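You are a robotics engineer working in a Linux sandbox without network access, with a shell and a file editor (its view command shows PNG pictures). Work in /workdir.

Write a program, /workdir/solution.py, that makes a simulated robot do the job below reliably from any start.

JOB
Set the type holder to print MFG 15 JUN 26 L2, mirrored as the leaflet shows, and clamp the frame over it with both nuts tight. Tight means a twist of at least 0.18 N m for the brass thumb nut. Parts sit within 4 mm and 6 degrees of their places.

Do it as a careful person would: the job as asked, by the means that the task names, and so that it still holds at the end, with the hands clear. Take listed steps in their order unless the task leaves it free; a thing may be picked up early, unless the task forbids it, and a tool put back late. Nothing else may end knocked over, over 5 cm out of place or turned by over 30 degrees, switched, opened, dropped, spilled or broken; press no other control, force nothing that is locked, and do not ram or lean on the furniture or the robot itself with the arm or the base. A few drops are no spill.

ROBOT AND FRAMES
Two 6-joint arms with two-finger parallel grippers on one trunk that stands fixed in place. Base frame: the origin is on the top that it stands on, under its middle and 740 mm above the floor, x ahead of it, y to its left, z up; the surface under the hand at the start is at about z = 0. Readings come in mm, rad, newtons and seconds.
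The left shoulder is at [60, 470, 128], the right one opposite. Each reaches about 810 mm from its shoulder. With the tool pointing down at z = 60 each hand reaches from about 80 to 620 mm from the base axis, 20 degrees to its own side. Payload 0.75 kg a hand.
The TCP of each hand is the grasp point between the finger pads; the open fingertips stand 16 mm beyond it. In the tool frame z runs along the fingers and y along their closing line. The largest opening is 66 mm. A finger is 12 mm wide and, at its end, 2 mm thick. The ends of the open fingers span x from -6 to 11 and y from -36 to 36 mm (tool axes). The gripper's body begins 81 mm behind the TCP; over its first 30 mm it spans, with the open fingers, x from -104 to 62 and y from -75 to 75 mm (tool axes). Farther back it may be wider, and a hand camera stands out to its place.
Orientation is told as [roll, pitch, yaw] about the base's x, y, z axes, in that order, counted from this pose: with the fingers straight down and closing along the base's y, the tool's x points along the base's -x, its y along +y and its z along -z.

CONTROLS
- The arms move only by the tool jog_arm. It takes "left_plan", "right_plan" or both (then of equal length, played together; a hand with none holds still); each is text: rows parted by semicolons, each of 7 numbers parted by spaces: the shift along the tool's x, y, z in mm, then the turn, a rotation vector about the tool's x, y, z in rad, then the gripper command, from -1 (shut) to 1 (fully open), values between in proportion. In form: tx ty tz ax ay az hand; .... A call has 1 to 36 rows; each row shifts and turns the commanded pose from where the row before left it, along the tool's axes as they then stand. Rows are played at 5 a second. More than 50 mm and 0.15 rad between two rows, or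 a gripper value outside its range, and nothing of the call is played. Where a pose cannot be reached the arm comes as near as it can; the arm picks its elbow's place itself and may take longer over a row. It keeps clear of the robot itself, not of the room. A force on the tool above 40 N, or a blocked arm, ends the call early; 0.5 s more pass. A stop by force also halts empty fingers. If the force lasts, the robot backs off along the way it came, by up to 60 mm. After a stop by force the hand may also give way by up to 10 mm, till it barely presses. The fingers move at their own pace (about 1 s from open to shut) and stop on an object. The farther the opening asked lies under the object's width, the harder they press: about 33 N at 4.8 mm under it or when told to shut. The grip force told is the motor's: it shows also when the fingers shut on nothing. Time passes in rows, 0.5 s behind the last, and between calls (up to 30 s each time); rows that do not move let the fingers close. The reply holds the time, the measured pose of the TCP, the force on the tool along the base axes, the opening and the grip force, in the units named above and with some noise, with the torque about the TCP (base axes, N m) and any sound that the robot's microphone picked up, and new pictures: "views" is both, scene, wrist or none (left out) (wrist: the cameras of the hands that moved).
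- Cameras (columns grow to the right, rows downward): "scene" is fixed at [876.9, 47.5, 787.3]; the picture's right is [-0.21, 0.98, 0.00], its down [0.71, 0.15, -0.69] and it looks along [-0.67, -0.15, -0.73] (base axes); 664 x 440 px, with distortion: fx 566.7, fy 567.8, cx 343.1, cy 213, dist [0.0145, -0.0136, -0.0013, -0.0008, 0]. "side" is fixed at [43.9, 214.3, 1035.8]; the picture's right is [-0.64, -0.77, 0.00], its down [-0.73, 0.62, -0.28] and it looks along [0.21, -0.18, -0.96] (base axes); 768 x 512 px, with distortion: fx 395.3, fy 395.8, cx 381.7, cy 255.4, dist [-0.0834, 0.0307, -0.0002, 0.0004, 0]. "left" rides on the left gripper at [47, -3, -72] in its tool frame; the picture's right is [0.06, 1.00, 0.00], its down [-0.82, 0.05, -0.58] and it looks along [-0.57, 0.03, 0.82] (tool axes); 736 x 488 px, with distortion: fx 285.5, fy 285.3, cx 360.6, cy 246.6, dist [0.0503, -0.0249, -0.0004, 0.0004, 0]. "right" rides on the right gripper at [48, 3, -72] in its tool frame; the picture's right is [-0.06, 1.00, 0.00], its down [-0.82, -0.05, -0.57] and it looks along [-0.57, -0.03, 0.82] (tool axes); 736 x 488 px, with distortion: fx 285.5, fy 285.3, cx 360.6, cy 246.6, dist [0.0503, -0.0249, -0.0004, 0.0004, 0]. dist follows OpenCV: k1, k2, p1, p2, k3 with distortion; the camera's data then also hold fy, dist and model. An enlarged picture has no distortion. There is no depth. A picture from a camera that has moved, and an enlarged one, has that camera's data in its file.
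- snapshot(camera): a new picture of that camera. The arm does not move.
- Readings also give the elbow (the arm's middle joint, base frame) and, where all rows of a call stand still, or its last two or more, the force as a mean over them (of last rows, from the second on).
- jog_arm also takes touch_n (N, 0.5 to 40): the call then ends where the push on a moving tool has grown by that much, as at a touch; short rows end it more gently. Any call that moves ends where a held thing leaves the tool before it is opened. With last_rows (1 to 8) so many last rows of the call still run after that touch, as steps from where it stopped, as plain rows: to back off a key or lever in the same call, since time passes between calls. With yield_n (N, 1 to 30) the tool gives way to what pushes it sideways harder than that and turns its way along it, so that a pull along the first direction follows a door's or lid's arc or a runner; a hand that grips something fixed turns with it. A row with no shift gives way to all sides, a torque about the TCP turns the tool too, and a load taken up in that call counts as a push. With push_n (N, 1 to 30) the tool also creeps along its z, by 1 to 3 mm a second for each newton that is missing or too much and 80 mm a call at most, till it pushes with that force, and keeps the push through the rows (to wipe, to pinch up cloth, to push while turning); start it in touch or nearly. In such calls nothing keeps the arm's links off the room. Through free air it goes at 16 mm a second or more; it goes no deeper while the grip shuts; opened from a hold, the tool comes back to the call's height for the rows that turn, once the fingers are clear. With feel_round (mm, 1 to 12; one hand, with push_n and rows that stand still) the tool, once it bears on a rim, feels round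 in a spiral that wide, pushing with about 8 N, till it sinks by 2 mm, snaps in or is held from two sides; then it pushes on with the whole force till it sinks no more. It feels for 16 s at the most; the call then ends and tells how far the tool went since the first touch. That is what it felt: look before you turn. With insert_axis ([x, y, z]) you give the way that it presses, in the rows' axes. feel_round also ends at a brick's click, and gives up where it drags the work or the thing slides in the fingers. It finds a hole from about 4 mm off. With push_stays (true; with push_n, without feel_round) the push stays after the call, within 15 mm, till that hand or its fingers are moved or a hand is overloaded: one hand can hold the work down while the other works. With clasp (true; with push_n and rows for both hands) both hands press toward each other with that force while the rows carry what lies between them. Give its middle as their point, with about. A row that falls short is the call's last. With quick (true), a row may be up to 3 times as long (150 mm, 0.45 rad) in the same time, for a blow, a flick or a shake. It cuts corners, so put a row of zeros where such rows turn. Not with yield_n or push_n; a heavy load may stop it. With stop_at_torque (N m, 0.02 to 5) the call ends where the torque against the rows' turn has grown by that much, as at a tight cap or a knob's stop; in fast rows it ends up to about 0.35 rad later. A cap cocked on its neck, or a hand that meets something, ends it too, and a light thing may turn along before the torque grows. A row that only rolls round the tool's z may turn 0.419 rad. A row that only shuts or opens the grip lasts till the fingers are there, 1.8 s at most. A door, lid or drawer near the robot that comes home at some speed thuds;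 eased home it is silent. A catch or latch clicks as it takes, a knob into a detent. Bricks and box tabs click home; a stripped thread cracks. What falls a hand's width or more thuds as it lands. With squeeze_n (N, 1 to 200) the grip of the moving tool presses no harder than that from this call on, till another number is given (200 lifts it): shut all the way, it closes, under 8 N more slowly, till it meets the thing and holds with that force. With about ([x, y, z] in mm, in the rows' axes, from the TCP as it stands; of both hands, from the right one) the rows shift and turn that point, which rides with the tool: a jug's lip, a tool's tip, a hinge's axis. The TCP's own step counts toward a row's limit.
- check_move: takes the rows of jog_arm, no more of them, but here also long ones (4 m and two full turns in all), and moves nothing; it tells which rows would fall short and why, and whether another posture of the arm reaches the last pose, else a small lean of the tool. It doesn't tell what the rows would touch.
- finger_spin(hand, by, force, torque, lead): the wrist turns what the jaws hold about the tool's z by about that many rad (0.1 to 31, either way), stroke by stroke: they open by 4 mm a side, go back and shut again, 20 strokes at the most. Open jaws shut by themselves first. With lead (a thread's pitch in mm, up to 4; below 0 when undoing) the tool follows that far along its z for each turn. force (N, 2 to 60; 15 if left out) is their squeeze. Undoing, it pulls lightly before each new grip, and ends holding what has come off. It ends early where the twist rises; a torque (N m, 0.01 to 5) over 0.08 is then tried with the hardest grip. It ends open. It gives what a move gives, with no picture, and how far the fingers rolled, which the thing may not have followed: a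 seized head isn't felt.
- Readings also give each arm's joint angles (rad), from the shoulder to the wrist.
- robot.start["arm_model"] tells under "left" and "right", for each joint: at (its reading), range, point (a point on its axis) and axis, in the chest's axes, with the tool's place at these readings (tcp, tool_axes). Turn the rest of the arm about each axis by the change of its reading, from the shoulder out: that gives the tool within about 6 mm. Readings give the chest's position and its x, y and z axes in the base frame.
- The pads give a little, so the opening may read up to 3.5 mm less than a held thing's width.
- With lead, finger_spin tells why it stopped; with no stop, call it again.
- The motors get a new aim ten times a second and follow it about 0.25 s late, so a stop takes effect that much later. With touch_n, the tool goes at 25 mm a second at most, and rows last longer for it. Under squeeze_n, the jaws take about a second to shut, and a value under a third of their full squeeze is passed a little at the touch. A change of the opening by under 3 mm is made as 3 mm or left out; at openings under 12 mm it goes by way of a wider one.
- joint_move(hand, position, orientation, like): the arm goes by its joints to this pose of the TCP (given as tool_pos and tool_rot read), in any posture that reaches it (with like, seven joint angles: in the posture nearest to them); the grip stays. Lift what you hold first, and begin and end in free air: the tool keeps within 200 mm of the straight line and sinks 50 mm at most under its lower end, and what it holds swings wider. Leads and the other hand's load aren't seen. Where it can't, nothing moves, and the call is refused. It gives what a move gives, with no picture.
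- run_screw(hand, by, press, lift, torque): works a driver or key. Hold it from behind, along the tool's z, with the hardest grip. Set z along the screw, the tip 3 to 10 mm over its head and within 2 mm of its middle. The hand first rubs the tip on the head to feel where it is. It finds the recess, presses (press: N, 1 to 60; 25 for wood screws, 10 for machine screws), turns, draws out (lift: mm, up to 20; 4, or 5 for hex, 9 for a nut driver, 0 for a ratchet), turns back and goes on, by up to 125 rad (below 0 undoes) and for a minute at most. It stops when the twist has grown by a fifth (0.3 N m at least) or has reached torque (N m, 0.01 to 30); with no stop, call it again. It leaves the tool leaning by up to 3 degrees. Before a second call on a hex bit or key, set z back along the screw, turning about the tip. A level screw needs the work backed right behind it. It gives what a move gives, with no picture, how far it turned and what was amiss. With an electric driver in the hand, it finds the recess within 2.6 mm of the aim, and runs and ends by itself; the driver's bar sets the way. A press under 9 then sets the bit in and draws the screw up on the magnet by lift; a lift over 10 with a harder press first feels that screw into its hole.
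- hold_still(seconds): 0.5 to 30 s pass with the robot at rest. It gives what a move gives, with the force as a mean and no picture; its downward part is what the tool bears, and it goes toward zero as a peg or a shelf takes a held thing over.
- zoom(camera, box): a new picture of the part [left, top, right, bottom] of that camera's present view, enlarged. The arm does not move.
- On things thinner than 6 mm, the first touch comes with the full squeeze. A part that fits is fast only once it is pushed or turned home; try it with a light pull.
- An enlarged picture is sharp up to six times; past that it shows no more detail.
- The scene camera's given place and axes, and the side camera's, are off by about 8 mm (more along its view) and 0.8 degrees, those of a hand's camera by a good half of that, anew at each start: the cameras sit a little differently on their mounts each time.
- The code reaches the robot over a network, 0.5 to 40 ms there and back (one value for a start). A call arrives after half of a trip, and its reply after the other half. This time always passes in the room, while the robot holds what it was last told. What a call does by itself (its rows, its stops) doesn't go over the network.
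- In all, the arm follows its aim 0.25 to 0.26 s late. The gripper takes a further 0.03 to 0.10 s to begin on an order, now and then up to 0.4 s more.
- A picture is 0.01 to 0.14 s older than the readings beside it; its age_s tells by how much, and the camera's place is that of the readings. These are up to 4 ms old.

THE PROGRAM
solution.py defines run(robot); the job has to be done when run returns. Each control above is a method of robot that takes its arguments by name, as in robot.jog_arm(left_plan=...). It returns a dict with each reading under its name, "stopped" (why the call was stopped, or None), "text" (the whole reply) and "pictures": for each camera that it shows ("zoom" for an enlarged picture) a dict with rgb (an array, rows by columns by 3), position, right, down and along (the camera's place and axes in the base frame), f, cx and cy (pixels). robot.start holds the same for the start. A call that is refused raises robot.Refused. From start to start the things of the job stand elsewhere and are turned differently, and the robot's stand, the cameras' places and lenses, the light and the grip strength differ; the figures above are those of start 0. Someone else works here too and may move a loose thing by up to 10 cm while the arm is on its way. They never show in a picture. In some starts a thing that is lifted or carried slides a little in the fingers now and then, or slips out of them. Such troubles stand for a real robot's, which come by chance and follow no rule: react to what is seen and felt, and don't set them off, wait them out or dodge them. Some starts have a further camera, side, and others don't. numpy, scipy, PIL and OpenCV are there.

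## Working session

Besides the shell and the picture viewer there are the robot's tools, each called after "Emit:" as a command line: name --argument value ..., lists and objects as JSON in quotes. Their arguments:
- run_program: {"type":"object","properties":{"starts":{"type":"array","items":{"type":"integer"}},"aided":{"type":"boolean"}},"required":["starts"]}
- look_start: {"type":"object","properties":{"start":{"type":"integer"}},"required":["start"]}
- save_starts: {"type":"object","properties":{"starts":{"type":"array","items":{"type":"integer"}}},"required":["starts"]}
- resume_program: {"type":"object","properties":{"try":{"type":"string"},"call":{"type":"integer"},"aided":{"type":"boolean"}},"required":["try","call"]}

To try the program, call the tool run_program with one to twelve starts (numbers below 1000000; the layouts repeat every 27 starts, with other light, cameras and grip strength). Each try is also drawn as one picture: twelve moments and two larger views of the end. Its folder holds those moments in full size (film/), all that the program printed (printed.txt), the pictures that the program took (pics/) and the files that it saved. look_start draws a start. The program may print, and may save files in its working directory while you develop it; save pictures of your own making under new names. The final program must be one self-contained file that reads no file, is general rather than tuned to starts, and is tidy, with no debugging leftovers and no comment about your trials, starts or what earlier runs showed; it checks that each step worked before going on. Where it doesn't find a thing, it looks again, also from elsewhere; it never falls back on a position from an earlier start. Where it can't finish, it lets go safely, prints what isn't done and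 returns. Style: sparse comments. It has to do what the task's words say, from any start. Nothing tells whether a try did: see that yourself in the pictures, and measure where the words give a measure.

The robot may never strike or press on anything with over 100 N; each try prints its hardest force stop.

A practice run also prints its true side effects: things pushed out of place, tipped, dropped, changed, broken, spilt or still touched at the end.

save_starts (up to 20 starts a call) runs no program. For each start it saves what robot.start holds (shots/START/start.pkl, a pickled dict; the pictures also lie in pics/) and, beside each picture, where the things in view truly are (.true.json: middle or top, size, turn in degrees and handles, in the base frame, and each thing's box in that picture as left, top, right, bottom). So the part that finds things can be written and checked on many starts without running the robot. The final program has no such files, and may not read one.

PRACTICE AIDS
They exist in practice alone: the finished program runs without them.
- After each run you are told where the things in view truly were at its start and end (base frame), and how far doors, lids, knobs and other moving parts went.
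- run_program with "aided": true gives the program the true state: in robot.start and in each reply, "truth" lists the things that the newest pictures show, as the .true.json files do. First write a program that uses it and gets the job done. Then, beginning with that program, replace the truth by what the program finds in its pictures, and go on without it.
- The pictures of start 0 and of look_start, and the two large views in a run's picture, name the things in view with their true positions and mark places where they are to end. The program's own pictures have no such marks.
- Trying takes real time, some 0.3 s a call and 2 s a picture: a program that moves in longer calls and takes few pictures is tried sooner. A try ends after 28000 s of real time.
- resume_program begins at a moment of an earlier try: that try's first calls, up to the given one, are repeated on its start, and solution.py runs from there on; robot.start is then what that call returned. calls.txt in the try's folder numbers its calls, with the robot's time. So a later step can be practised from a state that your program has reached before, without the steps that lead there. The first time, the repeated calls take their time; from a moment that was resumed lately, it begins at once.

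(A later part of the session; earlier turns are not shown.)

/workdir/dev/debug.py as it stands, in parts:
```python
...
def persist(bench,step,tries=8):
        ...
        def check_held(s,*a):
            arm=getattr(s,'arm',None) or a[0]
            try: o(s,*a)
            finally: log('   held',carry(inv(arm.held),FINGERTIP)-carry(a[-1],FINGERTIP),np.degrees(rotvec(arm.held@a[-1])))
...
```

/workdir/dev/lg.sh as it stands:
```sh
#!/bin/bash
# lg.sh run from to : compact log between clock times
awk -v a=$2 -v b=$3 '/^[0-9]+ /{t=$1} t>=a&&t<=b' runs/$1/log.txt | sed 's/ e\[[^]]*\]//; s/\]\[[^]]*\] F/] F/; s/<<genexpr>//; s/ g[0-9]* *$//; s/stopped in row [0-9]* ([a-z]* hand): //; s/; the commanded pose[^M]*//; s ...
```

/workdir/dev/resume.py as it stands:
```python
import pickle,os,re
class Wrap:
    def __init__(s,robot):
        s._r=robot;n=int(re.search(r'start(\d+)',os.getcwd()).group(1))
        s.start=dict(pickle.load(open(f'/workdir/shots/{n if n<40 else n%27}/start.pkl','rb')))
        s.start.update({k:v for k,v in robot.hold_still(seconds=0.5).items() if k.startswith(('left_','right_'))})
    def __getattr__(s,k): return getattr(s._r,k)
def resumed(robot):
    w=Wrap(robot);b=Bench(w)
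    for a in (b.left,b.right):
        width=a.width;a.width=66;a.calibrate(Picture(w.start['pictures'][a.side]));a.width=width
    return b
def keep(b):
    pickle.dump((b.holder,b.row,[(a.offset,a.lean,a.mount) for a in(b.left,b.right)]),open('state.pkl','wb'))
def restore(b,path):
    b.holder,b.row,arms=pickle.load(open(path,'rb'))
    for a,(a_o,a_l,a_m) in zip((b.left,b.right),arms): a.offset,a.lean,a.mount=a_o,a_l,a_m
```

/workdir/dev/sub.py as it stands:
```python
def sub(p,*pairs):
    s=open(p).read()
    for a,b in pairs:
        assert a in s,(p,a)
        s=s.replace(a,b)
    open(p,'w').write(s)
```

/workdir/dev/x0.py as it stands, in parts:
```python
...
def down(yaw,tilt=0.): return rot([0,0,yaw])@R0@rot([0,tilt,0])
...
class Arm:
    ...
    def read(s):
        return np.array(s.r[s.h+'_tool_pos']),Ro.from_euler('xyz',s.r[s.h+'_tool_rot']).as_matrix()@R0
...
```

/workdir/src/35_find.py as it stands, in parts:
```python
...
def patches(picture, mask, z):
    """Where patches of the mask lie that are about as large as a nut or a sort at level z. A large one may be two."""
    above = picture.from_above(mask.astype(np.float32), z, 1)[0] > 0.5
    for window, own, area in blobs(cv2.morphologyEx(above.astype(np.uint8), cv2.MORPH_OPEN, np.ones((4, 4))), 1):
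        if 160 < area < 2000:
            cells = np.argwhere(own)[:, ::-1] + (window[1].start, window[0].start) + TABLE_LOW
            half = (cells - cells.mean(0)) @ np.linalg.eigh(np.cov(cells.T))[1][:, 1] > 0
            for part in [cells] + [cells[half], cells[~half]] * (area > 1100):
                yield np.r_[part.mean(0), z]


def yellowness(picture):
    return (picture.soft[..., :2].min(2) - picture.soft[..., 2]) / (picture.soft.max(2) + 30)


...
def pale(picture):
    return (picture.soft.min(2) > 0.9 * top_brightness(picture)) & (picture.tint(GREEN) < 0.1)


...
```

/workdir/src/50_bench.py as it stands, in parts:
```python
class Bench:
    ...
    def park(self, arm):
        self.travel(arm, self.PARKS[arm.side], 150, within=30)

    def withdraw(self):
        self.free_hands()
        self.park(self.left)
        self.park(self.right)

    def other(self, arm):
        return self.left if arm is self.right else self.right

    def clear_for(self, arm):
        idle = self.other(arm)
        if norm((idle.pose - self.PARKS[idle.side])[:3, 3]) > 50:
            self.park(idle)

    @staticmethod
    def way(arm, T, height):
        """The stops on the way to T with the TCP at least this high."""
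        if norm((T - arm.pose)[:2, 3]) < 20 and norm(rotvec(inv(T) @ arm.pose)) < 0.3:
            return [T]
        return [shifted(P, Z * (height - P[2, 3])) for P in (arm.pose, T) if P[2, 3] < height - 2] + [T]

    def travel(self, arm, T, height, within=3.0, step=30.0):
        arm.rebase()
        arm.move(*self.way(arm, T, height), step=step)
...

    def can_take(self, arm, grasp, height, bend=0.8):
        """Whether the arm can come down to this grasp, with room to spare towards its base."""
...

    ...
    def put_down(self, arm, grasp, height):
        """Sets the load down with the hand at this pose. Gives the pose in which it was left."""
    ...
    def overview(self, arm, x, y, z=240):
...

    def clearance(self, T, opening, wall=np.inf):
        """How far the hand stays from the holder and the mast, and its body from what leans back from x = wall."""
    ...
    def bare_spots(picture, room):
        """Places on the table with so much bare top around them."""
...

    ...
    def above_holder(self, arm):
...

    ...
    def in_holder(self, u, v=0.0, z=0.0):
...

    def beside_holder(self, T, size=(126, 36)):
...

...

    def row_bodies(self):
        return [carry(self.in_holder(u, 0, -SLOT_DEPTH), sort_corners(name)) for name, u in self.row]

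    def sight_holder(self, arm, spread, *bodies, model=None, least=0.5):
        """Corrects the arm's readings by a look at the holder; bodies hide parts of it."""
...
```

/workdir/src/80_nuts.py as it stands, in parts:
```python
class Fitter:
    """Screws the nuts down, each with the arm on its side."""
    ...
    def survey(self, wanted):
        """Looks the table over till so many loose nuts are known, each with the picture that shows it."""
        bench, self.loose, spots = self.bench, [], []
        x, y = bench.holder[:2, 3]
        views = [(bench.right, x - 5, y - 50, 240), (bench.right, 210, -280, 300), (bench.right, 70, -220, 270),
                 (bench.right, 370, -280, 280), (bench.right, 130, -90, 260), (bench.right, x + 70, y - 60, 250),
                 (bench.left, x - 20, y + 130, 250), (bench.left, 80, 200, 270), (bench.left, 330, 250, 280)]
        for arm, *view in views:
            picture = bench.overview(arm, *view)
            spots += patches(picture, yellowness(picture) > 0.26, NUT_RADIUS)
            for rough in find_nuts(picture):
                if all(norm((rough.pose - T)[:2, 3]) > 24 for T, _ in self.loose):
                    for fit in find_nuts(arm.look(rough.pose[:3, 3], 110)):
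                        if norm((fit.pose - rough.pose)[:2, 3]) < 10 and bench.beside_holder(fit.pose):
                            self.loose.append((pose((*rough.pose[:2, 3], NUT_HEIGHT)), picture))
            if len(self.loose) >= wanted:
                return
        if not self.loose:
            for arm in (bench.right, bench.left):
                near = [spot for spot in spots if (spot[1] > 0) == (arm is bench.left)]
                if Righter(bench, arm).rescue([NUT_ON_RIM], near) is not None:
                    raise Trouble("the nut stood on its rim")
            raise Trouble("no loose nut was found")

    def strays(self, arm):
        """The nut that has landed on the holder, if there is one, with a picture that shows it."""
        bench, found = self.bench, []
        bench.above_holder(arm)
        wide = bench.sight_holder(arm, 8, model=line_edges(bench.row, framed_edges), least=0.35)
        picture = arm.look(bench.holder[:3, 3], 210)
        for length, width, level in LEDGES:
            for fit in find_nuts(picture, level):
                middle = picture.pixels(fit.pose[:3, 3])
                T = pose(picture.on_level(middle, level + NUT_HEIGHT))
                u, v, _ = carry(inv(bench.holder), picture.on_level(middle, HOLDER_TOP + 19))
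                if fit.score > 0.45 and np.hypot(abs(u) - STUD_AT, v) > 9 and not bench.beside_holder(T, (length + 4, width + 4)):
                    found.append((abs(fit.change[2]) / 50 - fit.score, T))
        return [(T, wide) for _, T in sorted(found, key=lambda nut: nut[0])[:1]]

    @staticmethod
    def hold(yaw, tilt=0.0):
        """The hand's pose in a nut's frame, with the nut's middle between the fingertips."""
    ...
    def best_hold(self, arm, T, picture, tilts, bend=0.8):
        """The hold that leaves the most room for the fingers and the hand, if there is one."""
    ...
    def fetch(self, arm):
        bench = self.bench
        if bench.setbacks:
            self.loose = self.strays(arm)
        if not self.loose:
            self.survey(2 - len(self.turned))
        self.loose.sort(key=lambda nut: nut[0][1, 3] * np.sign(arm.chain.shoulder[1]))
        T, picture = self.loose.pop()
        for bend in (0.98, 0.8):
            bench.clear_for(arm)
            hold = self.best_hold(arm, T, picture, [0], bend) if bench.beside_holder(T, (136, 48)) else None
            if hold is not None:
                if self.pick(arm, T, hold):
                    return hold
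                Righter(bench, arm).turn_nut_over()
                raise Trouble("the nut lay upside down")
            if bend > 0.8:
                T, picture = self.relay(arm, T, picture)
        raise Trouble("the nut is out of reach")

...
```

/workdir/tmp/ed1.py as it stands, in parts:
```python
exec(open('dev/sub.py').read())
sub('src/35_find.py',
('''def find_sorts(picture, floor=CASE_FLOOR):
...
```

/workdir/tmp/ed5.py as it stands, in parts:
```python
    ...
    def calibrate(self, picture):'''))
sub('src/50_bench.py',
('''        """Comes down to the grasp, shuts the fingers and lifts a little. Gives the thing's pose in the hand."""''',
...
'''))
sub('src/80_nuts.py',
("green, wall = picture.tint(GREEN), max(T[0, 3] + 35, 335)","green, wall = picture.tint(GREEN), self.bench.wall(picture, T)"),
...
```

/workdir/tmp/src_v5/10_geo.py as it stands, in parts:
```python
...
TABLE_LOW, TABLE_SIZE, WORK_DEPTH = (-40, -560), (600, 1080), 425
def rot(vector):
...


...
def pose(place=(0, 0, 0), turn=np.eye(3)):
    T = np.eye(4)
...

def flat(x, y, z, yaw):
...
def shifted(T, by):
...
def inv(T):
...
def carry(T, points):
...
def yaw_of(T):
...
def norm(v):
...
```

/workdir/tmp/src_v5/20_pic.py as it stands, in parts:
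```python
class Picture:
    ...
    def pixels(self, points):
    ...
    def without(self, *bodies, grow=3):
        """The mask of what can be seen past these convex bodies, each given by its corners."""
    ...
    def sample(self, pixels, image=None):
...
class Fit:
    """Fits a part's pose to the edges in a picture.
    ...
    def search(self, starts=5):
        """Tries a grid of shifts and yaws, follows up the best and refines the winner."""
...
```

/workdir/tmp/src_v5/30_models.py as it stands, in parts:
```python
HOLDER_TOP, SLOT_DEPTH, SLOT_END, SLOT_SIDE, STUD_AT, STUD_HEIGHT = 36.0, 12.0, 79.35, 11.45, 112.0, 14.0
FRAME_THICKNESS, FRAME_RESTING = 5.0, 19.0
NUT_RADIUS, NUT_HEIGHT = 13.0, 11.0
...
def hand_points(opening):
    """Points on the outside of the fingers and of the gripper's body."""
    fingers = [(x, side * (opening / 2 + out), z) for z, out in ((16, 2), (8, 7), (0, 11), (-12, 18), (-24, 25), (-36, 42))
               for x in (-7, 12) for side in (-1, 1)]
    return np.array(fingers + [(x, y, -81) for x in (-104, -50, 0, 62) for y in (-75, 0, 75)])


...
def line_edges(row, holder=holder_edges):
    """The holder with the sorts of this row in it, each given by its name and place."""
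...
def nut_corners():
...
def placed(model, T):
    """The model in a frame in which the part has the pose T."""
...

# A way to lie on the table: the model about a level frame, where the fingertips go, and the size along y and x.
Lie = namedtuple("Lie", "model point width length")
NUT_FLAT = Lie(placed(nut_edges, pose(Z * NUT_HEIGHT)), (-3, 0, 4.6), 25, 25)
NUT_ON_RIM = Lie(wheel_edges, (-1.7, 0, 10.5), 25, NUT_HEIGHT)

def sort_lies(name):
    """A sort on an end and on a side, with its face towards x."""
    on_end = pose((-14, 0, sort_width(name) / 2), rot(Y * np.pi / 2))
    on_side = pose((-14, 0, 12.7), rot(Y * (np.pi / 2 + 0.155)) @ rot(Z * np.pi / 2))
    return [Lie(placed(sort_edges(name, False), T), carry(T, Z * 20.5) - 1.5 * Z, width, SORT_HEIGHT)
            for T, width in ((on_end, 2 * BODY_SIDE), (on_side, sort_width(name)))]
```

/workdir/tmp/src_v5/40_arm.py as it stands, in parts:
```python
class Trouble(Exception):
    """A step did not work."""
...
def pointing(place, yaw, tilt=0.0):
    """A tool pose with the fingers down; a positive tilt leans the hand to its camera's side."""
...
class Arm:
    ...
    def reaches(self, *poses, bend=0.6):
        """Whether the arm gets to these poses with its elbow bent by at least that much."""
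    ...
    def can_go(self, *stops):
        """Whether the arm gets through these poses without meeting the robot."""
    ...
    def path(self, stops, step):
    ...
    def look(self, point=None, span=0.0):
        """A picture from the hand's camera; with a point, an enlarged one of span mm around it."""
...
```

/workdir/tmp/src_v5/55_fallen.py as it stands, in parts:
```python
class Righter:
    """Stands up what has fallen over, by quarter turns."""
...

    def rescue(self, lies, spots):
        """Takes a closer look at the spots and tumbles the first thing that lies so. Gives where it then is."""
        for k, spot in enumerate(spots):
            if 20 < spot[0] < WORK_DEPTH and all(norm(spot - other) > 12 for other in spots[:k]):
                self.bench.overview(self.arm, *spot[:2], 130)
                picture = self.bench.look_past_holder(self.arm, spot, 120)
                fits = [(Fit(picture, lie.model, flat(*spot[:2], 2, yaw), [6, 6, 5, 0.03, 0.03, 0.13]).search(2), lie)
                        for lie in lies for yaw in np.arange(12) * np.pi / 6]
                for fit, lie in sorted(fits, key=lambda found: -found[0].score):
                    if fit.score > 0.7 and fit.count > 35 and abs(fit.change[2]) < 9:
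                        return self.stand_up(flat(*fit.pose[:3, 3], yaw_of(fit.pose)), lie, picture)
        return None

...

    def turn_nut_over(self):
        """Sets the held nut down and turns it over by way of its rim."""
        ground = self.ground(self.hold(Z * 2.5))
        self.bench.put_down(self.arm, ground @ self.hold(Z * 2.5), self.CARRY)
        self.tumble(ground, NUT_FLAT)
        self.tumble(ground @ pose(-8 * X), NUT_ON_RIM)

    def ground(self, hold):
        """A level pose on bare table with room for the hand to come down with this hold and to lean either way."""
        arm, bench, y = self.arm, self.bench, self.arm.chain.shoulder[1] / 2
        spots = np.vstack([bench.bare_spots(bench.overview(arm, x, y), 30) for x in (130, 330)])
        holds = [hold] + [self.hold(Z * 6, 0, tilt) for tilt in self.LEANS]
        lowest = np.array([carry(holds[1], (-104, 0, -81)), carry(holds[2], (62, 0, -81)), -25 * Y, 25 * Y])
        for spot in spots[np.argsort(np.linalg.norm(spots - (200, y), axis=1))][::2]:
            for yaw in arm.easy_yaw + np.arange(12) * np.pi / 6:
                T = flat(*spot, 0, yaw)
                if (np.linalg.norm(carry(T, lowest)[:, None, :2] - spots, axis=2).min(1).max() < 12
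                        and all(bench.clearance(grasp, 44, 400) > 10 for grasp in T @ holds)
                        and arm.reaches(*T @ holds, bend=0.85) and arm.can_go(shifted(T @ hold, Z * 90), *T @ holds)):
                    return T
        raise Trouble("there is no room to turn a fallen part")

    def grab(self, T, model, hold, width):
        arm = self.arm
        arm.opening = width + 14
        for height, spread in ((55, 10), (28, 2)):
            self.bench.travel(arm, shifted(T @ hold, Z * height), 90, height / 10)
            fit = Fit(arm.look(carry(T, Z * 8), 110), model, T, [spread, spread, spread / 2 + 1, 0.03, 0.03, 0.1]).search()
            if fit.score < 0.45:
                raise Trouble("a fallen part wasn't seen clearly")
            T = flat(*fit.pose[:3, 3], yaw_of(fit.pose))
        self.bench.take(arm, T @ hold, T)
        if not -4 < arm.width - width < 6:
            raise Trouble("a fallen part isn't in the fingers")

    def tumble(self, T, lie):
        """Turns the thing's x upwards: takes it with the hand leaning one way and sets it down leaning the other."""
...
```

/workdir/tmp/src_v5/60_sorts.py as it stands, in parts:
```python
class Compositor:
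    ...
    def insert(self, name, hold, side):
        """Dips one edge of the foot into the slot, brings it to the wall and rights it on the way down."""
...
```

```bash
cd /workdir; cat > tmp/e1.py <<'EOF'
import sys,re
sys.path.insert(0,'dev')
from sub import sub
sub('src/35_find.py',
('''[cells[half], cells[~half]] * (area > 1100):''','''[cells[half], cells[~half]] * int(area > 1100):'''))
sub('src/30_models.py',
('''# A way to lie on the table: the model about a level frame, where the fingertips go, and the size along y and x.
Lie = namedtuple("Lie", "model point width length")
''','''# A way to lie: the model about a level frame, where the fingertips go, and the size along y and x.
# With no length given, the thing is taken by its width alone and rights itself when it is set down.
Lie = namedtuple("Lie", "model point width length")
'''),
('''def sort_lies(name):''','''def nut_lies():
    """A nut on its rim, and one that leans on something."""
    lies = [NUT_ON_RIM]
    for tilt in np.arange(9) * 0.15:
        middle = Z * (NUT_RADIUS * np.sin(tilt) + NUT_HEIGHT / 2 * np.cos(tilt))
        T = pose(middle, rot(Y * tilt)) @ pose(Z * NUT_HEIGHT / 2)
        lies.append(Lie(placed(nut_edges, T), middle - 3 * Z, 25, None))
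    return lies


def sort_lies(name):'''))
sub('src/50_bench.py',
('''    def row_bodies(self):''','''    def look_past_studs(self, arm, *zoom):
        picture = arm.look(*zoom)
        tops = product((-STUD_AT, STUD_AT), [0], (FRAME_THICKNESS + NUT_HEIGHT, STUD_HEIGHT + NUT_HEIGHT))
        picture.free = picture.without(*(carry(self.in_holder(*top), nut_corners()) for top in tops))
        return picture

    def row_bodies(self):'''))
s=open('src/55_fallen.py').read()
a=s.index('    def rescue(');b=s.index('    def turn_nut_over')
s=s[:a]+'''    def rescue(self, lies, spots, floor=2.0):
        """Takes a closer look at the spots and stands up the first thing that lies so. Gives where it then is."""
        for k, spot in enumerate(spots):
            if 20 < spot[0] < WORK_DEPTH and all(norm(spot - other) > 12 for other in spots[:k]):
                self.bench.overview(self.arm, *spot[:2], floor + 128)
                picture = self.bench.look_past_studs(self.arm, spot, 120)
                fits = [(Fit(picture, lie.model, flat(*spot[:2], floor, yaw), [6, 6, 5, 0.03, 0.03, 0.13]).search(2), lie)
                        for lie in lies for yaw in np.arange(12) * np.pi / 6]
                for fit, lie in sorted(fits, key=lambda found: -found[0].score):
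                    if fit.score > 0.7 and fit.count > 35 and abs(fit.change[2] - 2) < 12:
                        T = flat(*fit.pose[:3, 3], yaw_of(fit.pose))
                        grip = self.best_grip(T, lie, picture)
                        if grip is not None:
                            return self.stand_up(T, lie, *grip)
        return None

    def best_grip(self, T, lie, picture):
        """The hold that leaves the most room for the fingers and the width that it takes, if there is one."""
        bench, taken, grips = self.bench, pale(picture).astype(np.float32), []
        for tilt, lift, turns in product((0, -0.2, 0.2, -0.4, 0.4), (0, 3), range(4) if lie.length else (0, 2)):
            width, point = (lie.length, Z * lie.point[2]) if turns % 2 else (lie.width, lie.point)
            hold = self.hold(point + Z * lift, turns * np.pi / 2, tilt)
            landing = [(x, side * (width / 2 + y), 10) for x in (-3, 4, 10) for y in (8, 13, 18) for side in (-1, 1)]
            crowding = picture.sample(picture.pixels(carry(T @ hold, landing)), taken).mean()
            chance = bench.rng.uniform(0, 0.15) * bench.setbacks
            grips.append((crowding + abs(tilt) + lift / 5 + 0.03 * (turns % 2) + chance, hold, width))
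        return next(((hold, width) for _, hold, width in sorted(grips, key=lambda grip: grip[0])
                     if bench.clearance(T @ hold, width + 14, 400) > 0 and bench.can_take(self.arm, T @ hold, self.CARRY)), None)

    def stand_up(self, T, lie, hold, width):
        """Carries the thing to a bare spot and tumbles it there."""
        self.grab(T, lie.model, hold, width)
        ground = self.ground(hold)
        self.bench.put_down(self.arm, ground @ inv(self.arm.held), self.CARRY)
        if lie.length:
            self.tumble(ground, lie)
        return ground

'''+s[b:]
open('src/55_fallen.py','w').write(s)
s=open('src/80_nuts.py').read()
a=s.index('        if not self.loose:\n            for arm in (bench.right, bench.left):');b=s.index('    @staticmethod\n    def hold')
s=s[:a]+'''        if not self.loose:
            raise Trouble("a nut had fallen" if self.rescue(spots) else "no loose nut was found")

    def rescue(self, spots, floor=2.0):
        """Brings a nut that lies awkwardly at one of these spots to a bare one. Tells whether there was any."""
        bench = self.bench
        for arm in (bench.right, bench.left):
            near = [spot for spot in spots if (spot[1] > bench.holder[1, 3] / 2) == (arm is bench.left)]
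            if Righter(bench, arm).rescue(nut_lies(), near, floor) is not None:
                return True
        return False

    def clear_holder(self, arm):
        """Takes away a nut that has landed on the holder or against it."""
        bench = self.bench
        bench.above_holder(arm)
        bench.sight_holder(arm, 8, model=line_edges(bench.row, framed_edges), least=0.35)
        picture = bench.look_past_studs(arm, bench.holder[:3, 3], 220)
        for floor, size in ((HOLDER_TOP + 8, (130, 24)), (2, (142, 56))):
            spots = patches(picture, yellowness(picture) > 0.26, floor + 9)
            if self.rescue([spot for spot in spots if not bench.beside_holder(pose(spot), size)], floor):
                return

'''+s[b:]
open('src/80_nuts.py','w').write(s)
sub('src/80_nuts.py',
('''        if bench.setbacks:
            self.loose = self.strays(arm)
        if not self.loose:
''','''        if bench.setbacks:
            self.clear_holder(arm)
        if bench.setbacks or not self.loose:
'''),
('''            hold = self.best_hold(arm, T, picture, [0], bend) if bench.beside_holder(T, (136, 48)) else None
''','''            hold = self.best_hold(arm, T, picture, [0], bend)
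'''))
EOF
python3 tmp/e1.py; grep -n "## fasten" runs/046_start*/log.txt | head -30; grep -n -A1 "## fasten" runs/046_start57/log.txt runs/046_start61/log.txt runs/046_start67/log.txt runs/046_start56/log.txt | cut -c1-120; cat dev/build.py
```

```text
runs/046_start50/log.txt:328:## fasten 112.0
runs/046_start50/log.txt:438:## fasten -112.0
runs/046_start54/log.txt:345:## fasten 112.0
runs/046_start54/log.txt:430:## fasten -112.0
runs/046_start56/log.txt:318:## fasten 112.0
runs/046_start56/log.txt:403:## fasten -112.0
runs/046_start56/log.txt:485:## fasten -112.0
runs/046_start56/log.txt:502:## fasten -112.0
runs/046_start56/log.txt:519:## fasten -112.0
runs/046_start56/log.txt:551:## fasten -112.0
runs/046_start56/log.txt:569:## fasten -112.0
runs/046_start57/log.txt:309:## fasten 112.0
runs/046_start57/log.txt:390:## fasten -112.0
runs/046_start58/log.txt:325:## fasten 112.0
runs/046_start58/log.txt:447:## fasten -112.0
runs/046_start58/log.txt:457:## fasten -112.0
runs/046_start59/log.txt:329:## fasten 112.0
runs/046_start59/log.txt:465:## fasten -112.0
runs/046_start60/log.txt:330:## fasten 112.0
runs/046_start60/log.txt:438:## fasten -112.0
runs/046_start60/log.txt:472:## fasten -112.0
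runs/046_start61/log.txt:322:## fasten 112.0
runs/046_start61/log.txt:425:## fasten -112.0
runs/046_start63/log.txt:328:## fasten 112.0
runs/046_start63/log.txt:411:## fasten -112.0
runs/046_start63/log.txt:429:## fasten -112.0
runs/046_start63/log.txt:487:## fasten -112.0
runs/046_start63/log.txt:512:## fasten -112.0
runs/046_start63/log.txt:536:## fasten -112.0
runs/046_start63/log.txt:560:## fasten -112.0
runs/046_start57/log.txt:309:## fasten 112.0
runs/046_start57/log.txt-310-347 r travel<overview at[282.9 -46.7 242.9] miss[ 0.4 -1.2  2.9][ 0.4 -0.4 -0.3] F[ -5.6 -1
--
runs/046_start57/log.txt:390:## fasten -112.0
runs/046_start57/log.txt-391-586 r travel<park at[ 249.9 -341.   241.3] miss[-0.1 -1.   1.3][ 1.  -0.1  0.1] F[4.3 3.8 3
--
runs/046_start61/log.txt:322:## fasten 112.0
runs/046_start61/log.txt-323-386 r travel<overview at[ 227.  -107.6  239.4] miss[ 0.5 -1.1 -0.6][-0.1  0.4 -0.2] F[-0.1 
--
runs/046_start61/log.txt:425:## fasten -112.0
runs/046_start61/log.txt-426-658 r travel<park at[ 250.3 -341.7  238.4] miss[ 0.3 -1.7 -1.6][ 0.3  0.3 -0.4] F[-0.8  1.2
--
runs/046_start67/log.txt:326:## fasten 112.0
runs/046_start67/log.txt-327-368 r travel<overview at[ 226.1 -103.7  237.9] miss[-1.7 -0.4 -2.1][-0.1  0.2  0.5] F[ 0.2 
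--
runs/046_start67/log.txt:437:## fasten -112.0
runs/046_start67/log.txt-438-653 r travel<park at[ 250.1 -340.6  236.8] miss[ 0.1 -0.6 -3.2][ 0.6  0.3 -0.1] F[ 0.2  1.7
--
runs/046_start56/log.txt:318:## fasten 112.0
runs/046_start56/log.txt-319-360 r travel<overview at[233.2 -95.6 239.7] miss[-0.9 -0.7 -0.3][-0.   0.1 -0. ] F[ 0.5  0.
--
runs/046_start56/log.txt:403:## fasten -112.0
runs/046_start56/log.txt-404-602 r travel<park at[ 248.2 -340.2  240.1] miss[-1.8 -0.2  0.1][ 0.5  0.2 -0.5] F[ 0.1  2.4
--
runs/046_start56/log.txt:485:## fasten -112.0
runs/046_start56/log.txt-486-833 l travel<nut_gap at[204.2  66.5 125.3] miss[ 0.4 -0.7  0.3][-0.2 -0.4 -0.1] F[ 4.1 -9. 
--
runs/046_start56/log.txt:502:## fasten -112.0
runs/046_start56/log.txt-503-857 l travel<nut_gap at[205.5  66.6 125.1] miss[ 1.7 -0.5  0.1][ 0.  -0.2  0.4] F[ 2.7 -9.1
--
runs/046_start56/log.txt:519:## fasten -112.0
runs/046_start56/log.txt-520-880 l travel<nut_gap at[205.4  66.9 126.1] miss[ 1.6 -0.2  1.1][ 0.  -0.1  0.1] F[ 3.4 -6.8
--
runs/046_start56/log.txt:551:## fasten -112.0
runs/046_start56/log.txt-552-912 l travel<nut_gap at[204.4  66.4 125.1] miss[ 0.6 -0.8  0.1][0.3 0.  0.1] F[ 2.1 -9.  -0
--
runs/046_start56/log.txt:569:## fasten -112.0
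runs/046_start56/log.txt-570-937 l travel<nut_gap at[204.4  67.  125.3] miss[ 0.6 -0.2  0.3][ 0.1 -0.2  0.3] F[ 3.1 -8.6
import glob,sys
s=''.join(open(f).read() for f in sorted(glob.glob('/workdir/src/*.py')))
for f in sys.argv[1:]: s+='\n\n'+open(f).read()
open('/workdir/solution.py','w').write(s)
```

```bash
cd /workdir; cat > dev/callat.py <<'EOF'
import sys,re
run,t=sys.argv[1],float(sys.argv[2]);L=open(f'/workdir/runs/{run}/calls.txt').read().split('\n')
for l in L:
    m=re.search(r'([\d.]+) s',l)
    if m and abs(float(m.group(1))-t)<float(sys.argv[3]): print(l[:90])
EOF
head -3 runs/046_start57/calls.txt | cut -c1-150; python3 dev/callat.py 046_start57 583 4;  python3 dev/callat.py 046_start61 655 4; python3 dev/callat.py 046_start67 650 4
cat > dev/n3.py <<'EOF'
import glob
def run(robot):
    n=int(re.search(r'start(\d+)',os.getcwd()).group(1))
    b=resumed(robot);restore(b,sorted(glob.glob(f'/workdir/runs/04[46]_start{n}/state8.pkl'))[0]);f=Fitter(b)
    rng=np.random.default_rng(n+int(os.getcwd().split('/')[-1][:3]));arm=b.left
    f.turned[b.right]=0;b.park(b.right)
    for k in range(9):
        first=[1]*(k>0)
        def step():
            if first: first.pop();raise Trouble('')
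            hold=f.fetch(arm);b.travel(arm,pointing(carry(b.holder,(-STUD_AT,-22,84)),0),110,8,step=25);f.check_held(arm,hold)
        if not persist(b,step,6): break
        u,v=rng.uniform(-125,-30),rng.uniform(-42,28)
        b.travel(arm,pointing(carry(b.holder,(u,v,rng.uniform(50,84))),rng.uniform(-1,1)),90,8);arm.grip(44)
        print('drop',k,round(u),round(v))
    b.withdraw()
EOF
python3 dev/build.py dev/resume.py dev/n3.py dev/debug.py
```

```text
1 2.8 s jog_arm
2 5.1 s jog_arm
3 5.1 s snapshot
347 580.2 s jog_arm
348 582.3 s jog_arm
349 582.3 s snapshot
350 582.5 s snapshot
351 582.7 s zoom
352 586.0 s jog_arm
353 586.1 s check_move
419 651.2 s jog_arm
420 654.6 s jog_arm
421 654.6 s snapshot
422 654.7 s snapshot
423 654.9 s zoom
424 657.8 s jog_arm
425 658.0 s check_move
394 649.3 s jog_arm
395 649.3 s snapshot
396 649.5 s snapshot
397 649.7 s zoom
398 652.6 s jog_arm
399 652.8 s check_move
```

Emit:
resume_program --try "046_start57" --call 351

```text
start 57: the program ran to its end; ended at 1477 s after 632 calls; force stops 0; side effects: none; picture: runs/051_start57/film.png
truly, at the start (base frame, mm): mfg type middle [346.0, 297.0, 19.0], turned -97.0 degrees; figure one type middle [228.0, 253.0, 19.0], turned -97.0 degrees; figure five type middle [276.0, 188.0, 19.0], turned -97.0 degrees; june type middle [297.0, 361.0, 19.0], turned -97.0 degrees; figure two type middle [242.0, 368.0, 19.0], turned -97.0 degrees; figure six type middle [332.0, 181.0, 19.0], turned -97.0 degrees; letter l type middle [290.0, 303.0, 19.0], turned -97.0 degrees; figure two type middle [339.0, 239.0, 19.0], turned -97.0 degrees; clamp frame middle [311.0, -349.0, 17.0], turned -59.0 degrees; brass thumb nut middle [339.0, -58.0, 6.0], turned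 25.0 degrees; brass thumb nut middle [341.0, -112.0, 6.0], turned 76.0 degrees; frame rest middle [311.0, -349.0, 7.0], turned -59.0 degrees; sealed box carton middle [600.0, -440.0, 65.0], turned -86.0 degrees; july type middle [283.0, 246.0, 19.0], turned -97.0 degrees; figure seven type middle [235.0, 310.0, 19.0], turned -97.0 degrees; figure three type middle [353.0, 354.0, 19.0], turned -97.0 degrees
truly, at the end (base frame, mm): mfg type middle [285.0, -61.0, 39.0], turned -90.0 degrees; figure one type middle [285.0, -36.0, 39.0], turned -90.0 degrees; figure five type middle [285.0, -22.0, 39.0], turned -90.0 degrees; june type middle [285.0, 3.0, 39.0], turned -90.0 degrees; figure two type middle [285.0, 28.0, 39.0], turned -90.0 degrees; figure six type middle [285.0, 42.0, 39.0], turned -90.0 degrees; letter l type middle [285.0, 56.0, 39.0], turned -90.0 degrees; figure two type middle [285.0, 70.0, 39.0], turned -90.0 degrees; clamp frame middle [285.0, -1.0, 39.0], turned -90.0 degrees; brass thumb nut middle [250.0, 95.0, 14.0], turned 61.0 degrees; brass thumb nut middle [285.0, -112.0, 47.0], turned -10.0 degrees; figure seven type middle [235.0, 310.0, 19.0], turned -97.0 degrees; july type middle [283.0, 246.0, 19.0], turned -97.0 degrees; frame rest middle [312.0, -348.0, 7.0], turned -59.0 degrees; type case middle [287.0, 275.0, 6.0], turned -97.0 degrees; figure three type middle [353.0, 354.0, 19.0], turned -97.0 degrees
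drop 0 -44 2
653  
drop 1 -102 -37
742  
drop 2 -83 1
813  
drop 3 -86 -33
904  
drop 4 -92 -26
971  
drop 5 -118 0
1010  
1091  a nut had fallen
1124  the nut wasn't seen clearly
1242  the nut lay upside down
drop 6 -90 11
1289  
1309  the fingers didn't get to their place
1329  a fallen part wasn't seen clearly
1349  the fingers didn't get to their place
drop 7 -75 -21
1432  
drop 8 -90 -32
```

```bash
cd /workdir; dev/lg.sh 051_start57 1295 1385 150 | grep -v "rescue<" | head -70
```

```text
1295 l travel<overview at[308.9 102.2 171.7] miss[-0.6 0.8 -0.3] F[6.6 -10.5 2.5] w44.3
1304 l travel<grab at[303.1 96. 122.8] miss[2.6 1.2 1.1] F[-5.9 6.4 -0.5] w39.1
 fit903 grab<stand_up s0.69 n54 d[0.9 0.5 -2.3][0.2 0.2 1. ] H:[-89.8 8.5 6.7] [0.3 -0. -87.1]
1306 l travel<grab at[299. 95.5 93.6] miss[-0.7 1.2 1.2] F[1.9 -0.5 3. ] w39.1
 fit904 grab<stand_up s0.65 n53 d[-0.4 0.1 -0. ][0.4 0.5 1.4] H:[-89.7 8.9 6.7] [0.6 0.1 -85.7]
1307 l settle<take at[298.9 93.9 74.2] miss[-1.1 -0.4 0.8] F[0.8 -1.2 3.1] w39.1
1308 l settle<take at[299.5 93.1 70.3] miss[-0.5 -1.2 5.9] F[0.6 -0.4 10.9] w38.8
1309 l take<grab at[301.3 93. 73.6] miss[1.3 -1.3 3.3] F[-5.6 5.6 -0.1] w39.1
!! the fingers didn't get to their place
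!!! the fingers didn't get to their place
1312 l rise<free_hands at[301. 93.2 123. ] miss[-0.3 0.2 -7. ] F[0.7 -0.6 -4.5] w39.1
## step 
1318 l travel<above_holder at[287.7 51.2 190.6] miss[0.2 -0.3 0.6] F[-6.1 11.1 -4.1] w39.1
 fit905 sight_holder<clear_holder s0.90 n390 d[0.4 0.1 0.2][-0. -0. -0.] 
1319 l travel<overview at[282.9 77.6 171. ] miss[-0.6 1.4 -1. ] F[4.5 -10.7 1.4] w39.1
1329 l travel<grab at[303.4 96. 123.2] miss[3.3 0.7 1.9] F[-7.3 7.5 -1.3] w39.1
 fit1026 grab<stand_up s0.40 n32 d[1.1 0.3 -1.8][0.6 0. -3.3] H:[-90.4 7.9 4.8] [0.5 -0.4 -89.4]
!! a fallen part wasn't seen clearly
!!! a fallen part wasn't seen clearly
## step 
1336 l travel<above_holder at[287.8 51.3 189.9] miss[0.4 -0.2 -0.1] F[-4.6 9.8 -4.4] w39.1
 fit1027 sight_holder<clear_holder s0.90 n389 d[-0.2 -0.1 -0.1][-0. 0. 0.1] 
1337 l travel<overview at[306. 107.5 172.6] miss[-1.7 1.4 0.6] F[6. -9.6 2. ] w39.1
1344 l travel<grab at[296.9 102.2 121.2] miss[0.5 4.6 -0.4] F[5.3 -7.3 -0.5] w39.1
 fit1148 grab<stand_up s0.62 n48 d[1.7 -0.2 -6.5][0.5 -0.7 0.1] H:[-89.2 10. 2.4] [0.7 -0.6 28.3]
1345 l travel<grab at[300.1 97.2 88.6] miss[3.1 1.2 0.5] F[0.6 -0.6 3.3] w39.1
1346 l settle<travel at[296.2 94.9 87.8] miss[-0.8 -1.1 -0.3] F[5.3 -6.4 -1.3] w39.1
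 fit1149 grab<stand_up s0.67 n55 d[0.4 0.8 0.8][-0.3 0.3 1. ] H:[-89.2 10.9 3.2] [-0.4 0.2 29.3]
1347 l settle<take at[298.3 96.4 70.1] miss[0.4 0.4 0.3] F[1. -0.7 2.8] w39.1
1348 l settle<take at[298.2 94.1 66.9] miss[0.3 -1.9 6.1] F[-2.7 4. 12.3] w39.1
1349 l take<grab at[297.6 94.3 67.9] miss[-0.3 -1.7 1. ] F[-0.2 -3.2 -3.1] w39.1
!! the fingers didn't get to their place
!!! the fingers didn't get to their place
1352 l rise<free_hands at[298.2 94.8 128.8] miss[0.6 0.5 -1.2] F[-0.7 -1.2 -6. ] w39.1
## step 
1355 l travel<above_holder at[287.7 49.4 189.5] miss[0.2 -2. -0.5] F[-5.8 9.6 -3.9] w39.1
 fit1150 sight_holder<clear_holder s0.87 n375 d[0.1 0.3 -0.1][-0.1 -0. -0. ] 
1356 l travel<overview at[291.8 83. 171. ] miss[0.5 1.4 -1. ] F[6. -10.1 0.8] w39.1
1362 l travel<grab at[302.2 97.6 125.7] miss[1.2 1.4 2.6] F[0.4 -0.9 2.5] w39.1
 fit1271 grab<stand_up s0.64 n47 d[0.7 0. -1. ][0.2 -0.9 -0.7] H:[-89.9 8.9 7.7] [-0.3 -0.9 -62.9]
1363 l travel<grab at[301.1 97.8 94.7] miss[0.6 2. -0.4] F[-0.1 -1.3 3. ] w39.1
 fit1272 grab<stand_up s0.67 n47 d[-0.1 -0. -1. ][0.1 -0.5 -0.1] H:[-89.9 8.9 6.7] [-0.2 -0.6 -63. ]
1364 l settle<take at[300.8 97.8 75.9] miss[0.3 1.9 0.8] F[0.3 -0.5 2.8] w39.1
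1365 l settle<take at[300.8 95.8 74. ] miss[0.3 -0.1 -1.1] F[-4.4 8.1 0. ] w39.1
1366 l settle<take at[300.8 94.8 68.4] miss[0.3 -1.1 2.3] F[2.2 -1.6 6.1] w39.1
1367 l settle<take at[300.3 94.8 66. ] miss[-0.2 -1.1 -0.1] F[1.7 -2.8 4.3] w39.0
1368 l take<grab at[299.5 96.1 65. ] miss[-1. 0.2 -1.1] F[0.8 -0.5 4. ] w24.5
1370 l take<grab at[298.8 96.7 75.2] miss[-1.7 0.8 -4.9] F[1.5 -1. -6.2] w24.5
1373 l travel<overview at[148.3 246.9 240.5] miss[-1.7 0.9 0.5] F[2.7 -4.9 1. ] w24.5
1375 l travel<overview at[344.8 228.5 239.8] miss[1.6 3.2 -0.2] F[-6.4 4.4 -5.1] w24.5
1380 l travel<put_down at[144.1 241.2 43.2] miss[4.2 -1.8 1.9] F[0.5 -0.5 2.3] w24.5
1380 l settle<travel at[141. 242.8 40.6] miss[1.1 -0.2 -0.7] F[3.3 -5.9 -3. ] w24.5
1382 l lower<put_down at[139.6 243. 36. ] miss[-1.4 0.2 0.4] F[1. 0. 2.] w24.5
1383 l lower<put_down at[139.6 242.9 31.3] miss[-1.4 0.1 0.7] F[1.2 -1.4 2.3] w24.5
1384 l lower<put_down at[139.9 242.4 26.4] miss[-1.1 -0.4 0.8] F[0.5 -2.1 2. ] w24.5
1385 l lower<put_down at[140. 242.8 23.6] miss[-1. -0. 3.] F[1.1 0.5 12.8] w24.5
```

Emit:
resume_program --try "046_start61" --call 423

```text
start 61: the program ran to its end; ended at 1069 s after 273 calls; force stops 0; side effects: none; picture: runs/052_start61/film.png
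truly, at the start (base frame, mm): mfg type middle [176.0, 286.0, 19.0], turned -57.0 degrees; figure one type middle [115.0, 176.0, 19.0], turned -57.0 degrees; figure five type middle [193.0, 158.0, 19.0], turned -57.0 degrees; june type middle [98.0, 303.0, 19.0], turned -57.0 degrees; figure two type middle [51.0, 273.0, 19.0], turned -57.0 degrees; figure six type middle [240.0, 189.0, 19.0], turned -57.0 degrees; letter l type middle [130.0, 255.0, 19.0], turned -57.0 degrees; figure two type middle [208.0, 237.0, 19.0], turned -57.0 degrees; clamp frame middle [261.0, -355.0, 17.0], turned -90.0 degrees; brass thumb nut middle [127.0, -199.0, 6.0], turned 169.0 degrees; brass thumb nut middle [38.0, -216.0, 6.0], turned 31.0 degrees; leaflet middle [513.0, -34.0, 133.0], turned -81.0 degrees; exp type middle [147.0, 127.0, 19.0], turned -57.0 degrees; july type middle [161.0, 207.0, 19.0], turned -57.0 degrees; type case middle [146.0, 231.0, 6.0], turned -57.0 degrees; figure three type middle [144.0, 334.0, 19.0], turned -57.0 degrees
truly, at the end (base frame, mm): mfg type middle [235.0, -111.0, 39.0], turned -90.0 degrees; figure one type middle [235.0, -86.0, 39.0], turned -90.0 degrees; figure five type middle [235.0, -72.0, 39.0], turned -90.0 degrees; june type middle [235.0, -47.0, 39.0], turned -90.0 degrees; figure two type middle [235.0, 20.0, 39.0], turned -90.0 degrees; figure six type middle [235.0, -8.0, 39.0], turned -90.0 degrees; letter l type middle [235.0, 6.0, 39.0], turned -90.0 degrees; figure two type middle [235.0, -22.0, 39.0], turned -90.0 degrees; clamp frame middle [235.0, -51.0, 39.0], turned -90.0 degrees; brass thumb nut middle [425.0, 386.0, 13.0], turned 60.0 degrees; brass thumb nut middle [235.0, -162.0, 47.0], turned 121.0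 degrees; frame rest middle [261.0, -355.0, 7.0], turned -90.0 degrees; figure three type middle [144.0, 334.0, 19.0], turned -57.0 degrees; july type middle [161.0, 207.0, 19.0], turned -57.0 degrees; type case middle [145.0, 231.0, 6.0], turned -57.0 degrees; figure seven type middle [83.0, 224.0, 19.0], turned -57.0 degrees
drop 0 -118 -31
724  
740  a fallen part wasn't seen clearly
763  a fallen part wasn't seen clearly
drop 1 -81 28
840  
drop 2 -121 8
886  
922  no loose nut was found
959  no loose nut was found
995  no loose nut was found
1030  no loose nut was found
1066  no loose nut was found
```

```bash
cd /workdir; sed -i 's/for x in (-7, 12) for side in (-1, 1)\]/for x in (-7, 3, 12) for side in (-1, 1)]/' src/30_models.py; grep -n "(-7, 3, 12)" src/30_models.py; python3 dev/build.py dev/resume.py dev/n3.py dev/debug.py; dev/lg.sh 052_start61 724 800 150 | grep -v "rescue<" | grep -E "fit|!!" | head -20
```

```text
144:               for x in (-7, 3, 12) for side in (-1, 1)]
!! 
!!! 
 fit28 sight_holder<clear_holder s0.90 n388 d[-0.9 -1. -0.8][0. -0.4 -0. ] 
 fit149 grab<stand_up s0.33 n25 d[2. 0.8 -2.2][0. 0.4 -0.6] H:[-118.9 -52. -37.9] [0.3 0.3 -90.8]
!! a fallen part wasn't seen clearly
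!!! a fallen part wasn't seen clearly
 fit150 sight_holder<clear_holder s0.91 n396 d[-0. 0.1 -0.1][0. 0. 0.] 
 fit271 grab<stand_up s0.34 n28 d[1.2 1.4 1.3][-0.4 0.2 1.6] H:[-119.5 -51.7 -36.6] [0.1 0.5 -139.4]
!! a fallen part wasn't seen clearly
!!! a fallen part wasn't seen clearly
 fit272 sight_holder<clear_holder s0.91 n396 d[0.2 -0.1 -0.1][0. -0. 0.] 
 fit393 grab<stand_up s0.74 n54 d[-0.2 1.4 2.1][-0. 0.3 -0.8] H:[-118.8 -50.6 -34.9] [0.3 0.2 -120.4]
 fit394 grab<stand_up s0.56 n39 d[-0. 0. 0.2][0.3 0.4 -0.7] H:[-118.8 -50.6 -34.7] [0.6 -0.1 -121.1]
```

Emit:
resume_program --try "046_start67" --call 397

```text
start 67: the program ran to its end; ended at 1226 s after 383 calls; force stops 0; side effects: none; picture: runs/053_start67/film.png
truly, at the start (base frame, mm): mfg type middle [269.0, 305.0, 19.0], turned -74.0 degrees; figure one type middle [178.0, 218.0, 19.0], turned -74.0 degrees; figure five type middle [248.0, 178.0, 19.0], turned -74.0 degrees; june type middle [199.0, 345.0, 19.0], turned -74.0 degrees; figure two type middle [145.0, 329.0, 19.0], turned -74.0 degrees; figure six type middle [301.0, 194.0, 19.0], turned -74.0 degrees; letter l type middle [215.0, 289.0, 19.0], turned -74.0 degrees; figure two type middle [285.0, 249.0, 19.0], turned -74.0 degrees; clamp frame middle [207.0, -344.0, 17.0], turned -87.0 degrees; brass thumb nut middle [314.0, -436.0, 6.0], turned 171.0 degrees; brass thumb nut middle [321.0, -183.0, 6.0], turned -36.0 degrees; figure three type middle [252.0, 361.0, 19.0], turned -74.0 degrees; july type middle [231.0, 234.0, 19.0], turned -74.0 degrees; type case middle [223.0, 261.0, 6.0], turned -74.0 degrees; figure seven type middle [161.0, 273.0, 19.0], turned -74.0 degrees; exp type middle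 [194.0, 162.0, 19.0], turned -74.0 degrees
truly, at the end (base frame, mm): mfg type middle [235.0, -111.0, 39.0], turned -90.0 degrees; figure one type middle [235.0, -86.0, 39.0], turned -90.0 degrees; figure five type middle [235.0, -72.0, 39.0], turned -90.0 degrees; june type middle [235.0, -47.0, 39.0], turned -90.0 degrees; figure two type middle [235.0, -22.0, 39.0], turned -90.0 degrees; figure six type middle [235.0, -7.0, 39.0], turned -90.0 degrees; letter l type middle [235.0, 7.0, 39.0], turned -90.0 degrees; figure two type middle [235.0, 21.0, 39.0], turned -90.0 degrees; clamp frame middle [234.0, -49.0, 39.0], turned -90.0 degrees; brass thumb nut middle [235.0, -162.0, 47.0], turned 75.0 degrees; brass thumb nut middle [233.0, -11.0, 59.0], turned 105.0 degrees; figure three type middle [252.0, 361.0, 19.0], turned -74.0 degrees; frame rest middle [207.0, -344.0, 7.0], turned -87.0 degrees; july type middle [231.0, 233.0, 19.0], turned -74.0 degrees; figure seven type middle [161.0, 273.0, 19.0], turned -74.0 degrees; type case middle [223.0, 261.0, 6.0], turned -74.0 degrees
drop 0 -44 -38
722  
drop 1 -70 -3
759  
795  there is no room to turn a fallen part
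844  there is no room to turn a fallen part
889  there is no room to turn a fallen part
937  there is no room to turn a fallen part
drop 2 -32 3
996  
1021  there is no room to turn a fallen part
1068  there is no room to turn a fallen part
1122  there is no room to turn a fallen part
1165  there is no room to turn a fallen part
1206  there is no room to turn a fallen part
```

```bash
cd /workdir; cat > tmp/e1.py <<'EOF'
import sys,re
sys.path.insert(0,'dev')
from sub import sub
s=open('src/55_fallen.py').read()
a=s.index('    def ground(');b=s.index('    def grab')
s=s[:a]+'''    def ground(self, hold, leans=LEANS):
        """A level pose on bare table with room for the hand to come down with this hold and to lean so."""
        arm, bench, y = self.arm, self.bench, self.arm.chain.shoulder[1] / 2
        holds = [hold] + [self.hold(Z * 6, 0, tilt) for tilt in leans]
        lowest = [-25 * Y, 25 * Y] + [carry(T, (x, 0, -81)) for T, x in zip(holds[1:], (-104, 62))]
        spots = np.empty((0, 2))
        for view in (y, 1.7 * y, 0.3 * y):
            spots = np.unique(np.vstack([spots, *(bench.bare_spots(bench.overview(arm, x, view), 30) for x in (130, 330))]), axis=0)
            for spot in spots[np.argsort(np.linalg.norm(spots - (200, y), axis=1))][::2]:
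                for yaw in arm.easy_yaw + np.arange(12) * np.pi / 6:
                    T = flat(*spot, 0, yaw)
                    if (np.linalg.norm(carry(T, lowest)[:, None, :2] - spots, axis=2).min(1).max() < 12
                            and all(bench.clearance(grasp, 44, 400) > 10 for grasp in T @ holds)
                            and arm.reaches(*T @ holds, bend=0.85) and arm.can_go(shifted(T @ hold, Z * 90), *T @ holds)):
                        return T
        raise Trouble("there is no room to set a fallen part down")

'''+s[b:]
open('src/55_fallen.py','w').write(s)
sub('src/55_fallen.py',
('''        ground = self.ground(hold)
        self.bench.put_down(self.arm, ground @ inv(self.arm.held), self.CARRY)''','''        ground = self.ground(hold, self.LEANS if lie.length else ())
        self.bench.put_down(self.arm, ground @ inv(self.arm.held), self.CARRY)'''))
EOF
python3 tmp/e1.py; python3 dev/build.py dev/resume.py dev/n3.py dev/debug.py; dev/lg.sh 053_start67 770 800 150 | grep -v "rescue<" | tail
```

```text
 fit159 grab<stand_up s0.79 n30 d[-0.2 0.5 -0.2][-0. -0.1 -0.4] H:[-99.7 -57.9 -34.8] [-0.1 -0. -120.9]
779 l settle<take at[168. 51.7 28.1] miss[0.9 0.1 -0.9] F[1. -0.8 4. ] w38.6
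780 l settle<take at[166.4 52.7 18.7] miss[-0.7 1.1 -1.3] F[1.2 0.6 3.9] w38.6
781 l settle<take at[167.4 51.3 20.1] miss[0.3 -0.3 0.1] F[-0.7 -8.9 -3.1] w38.6
782 l take<grab at[167.9 51.6 20. ] miss[0.8 -0. 0. ] F[0.9 -9. -0.3] w24.1
783 l take<grab at[167.6 51.6 32.6] miss[0.5 -0. -1.4] F[0.2 -0.7 -5.5] w24.1
792 l travel<overview at[124.5 252. 242.3] miss[-3.1 -1.1 2.3] F[1.3 -4.8 2.8] w24.1
795 l travel<overview at[333. 232.8 237.5] miss[3. 0.8 -2.5] F[-6.9 4.1 -6. ] w24.1
!! there is no room to turn a fallen part
!!! there is no room to turn a fallen part
```

Emit:
resume_program --try "046_start67" --call 397

```text
start 67: the program ran to its end; ended at 1088 s after 301 calls; force stops 0; side effects: none; picture: runs/054_start67/film.png
truly, at the start (base frame, mm): mfg type middle [269.0, 305.0, 19.0], turned -74.0 degrees; figure one type middle [178.0, 218.0, 19.0], turned -74.0 degrees; figure five type middle [248.0, 178.0, 19.0], turned -74.0 degrees; june type middle [199.0, 345.0, 19.0], turned -74.0 degrees; figure two type middle [145.0, 329.0, 19.0], turned -74.0 degrees; figure six type middle [301.0, 194.0, 19.0], turned -74.0 degrees; letter l type middle [215.0, 289.0, 19.0], turned -74.0 degrees; figure two type middle [285.0, 249.0, 19.0], turned -74.0 degrees; clamp frame middle [207.0, -344.0, 17.0], turned -87.0 degrees; brass thumb nut middle [314.0, -436.0, 6.0], turned 171.0 degrees; brass thumb nut middle [321.0, -183.0, 6.0], turned -36.0 degrees; figure three type middle [252.0, 361.0, 19.0], turned -74.0 degrees; july type middle [231.0, 234.0, 19.0], turned -74.0 degrees; type case middle [223.0, 261.0, 6.0], turned -74.0 degrees; figure seven type middle [161.0, 273.0, 19.0], turned -74.0 degrees; exp type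 middle [194.0, 162.0, 19.0], turned -74.0 degrees
truly, at the end (base frame, mm): 
drop 0 -65 -21
721  
780  there is no room to set a fallen part down
855  there is no room to set a fallen part down
924  there is no room to set a fallen part down
990  there is no room to set a fallen part down
1066  there is no room to set a fallen part down
```

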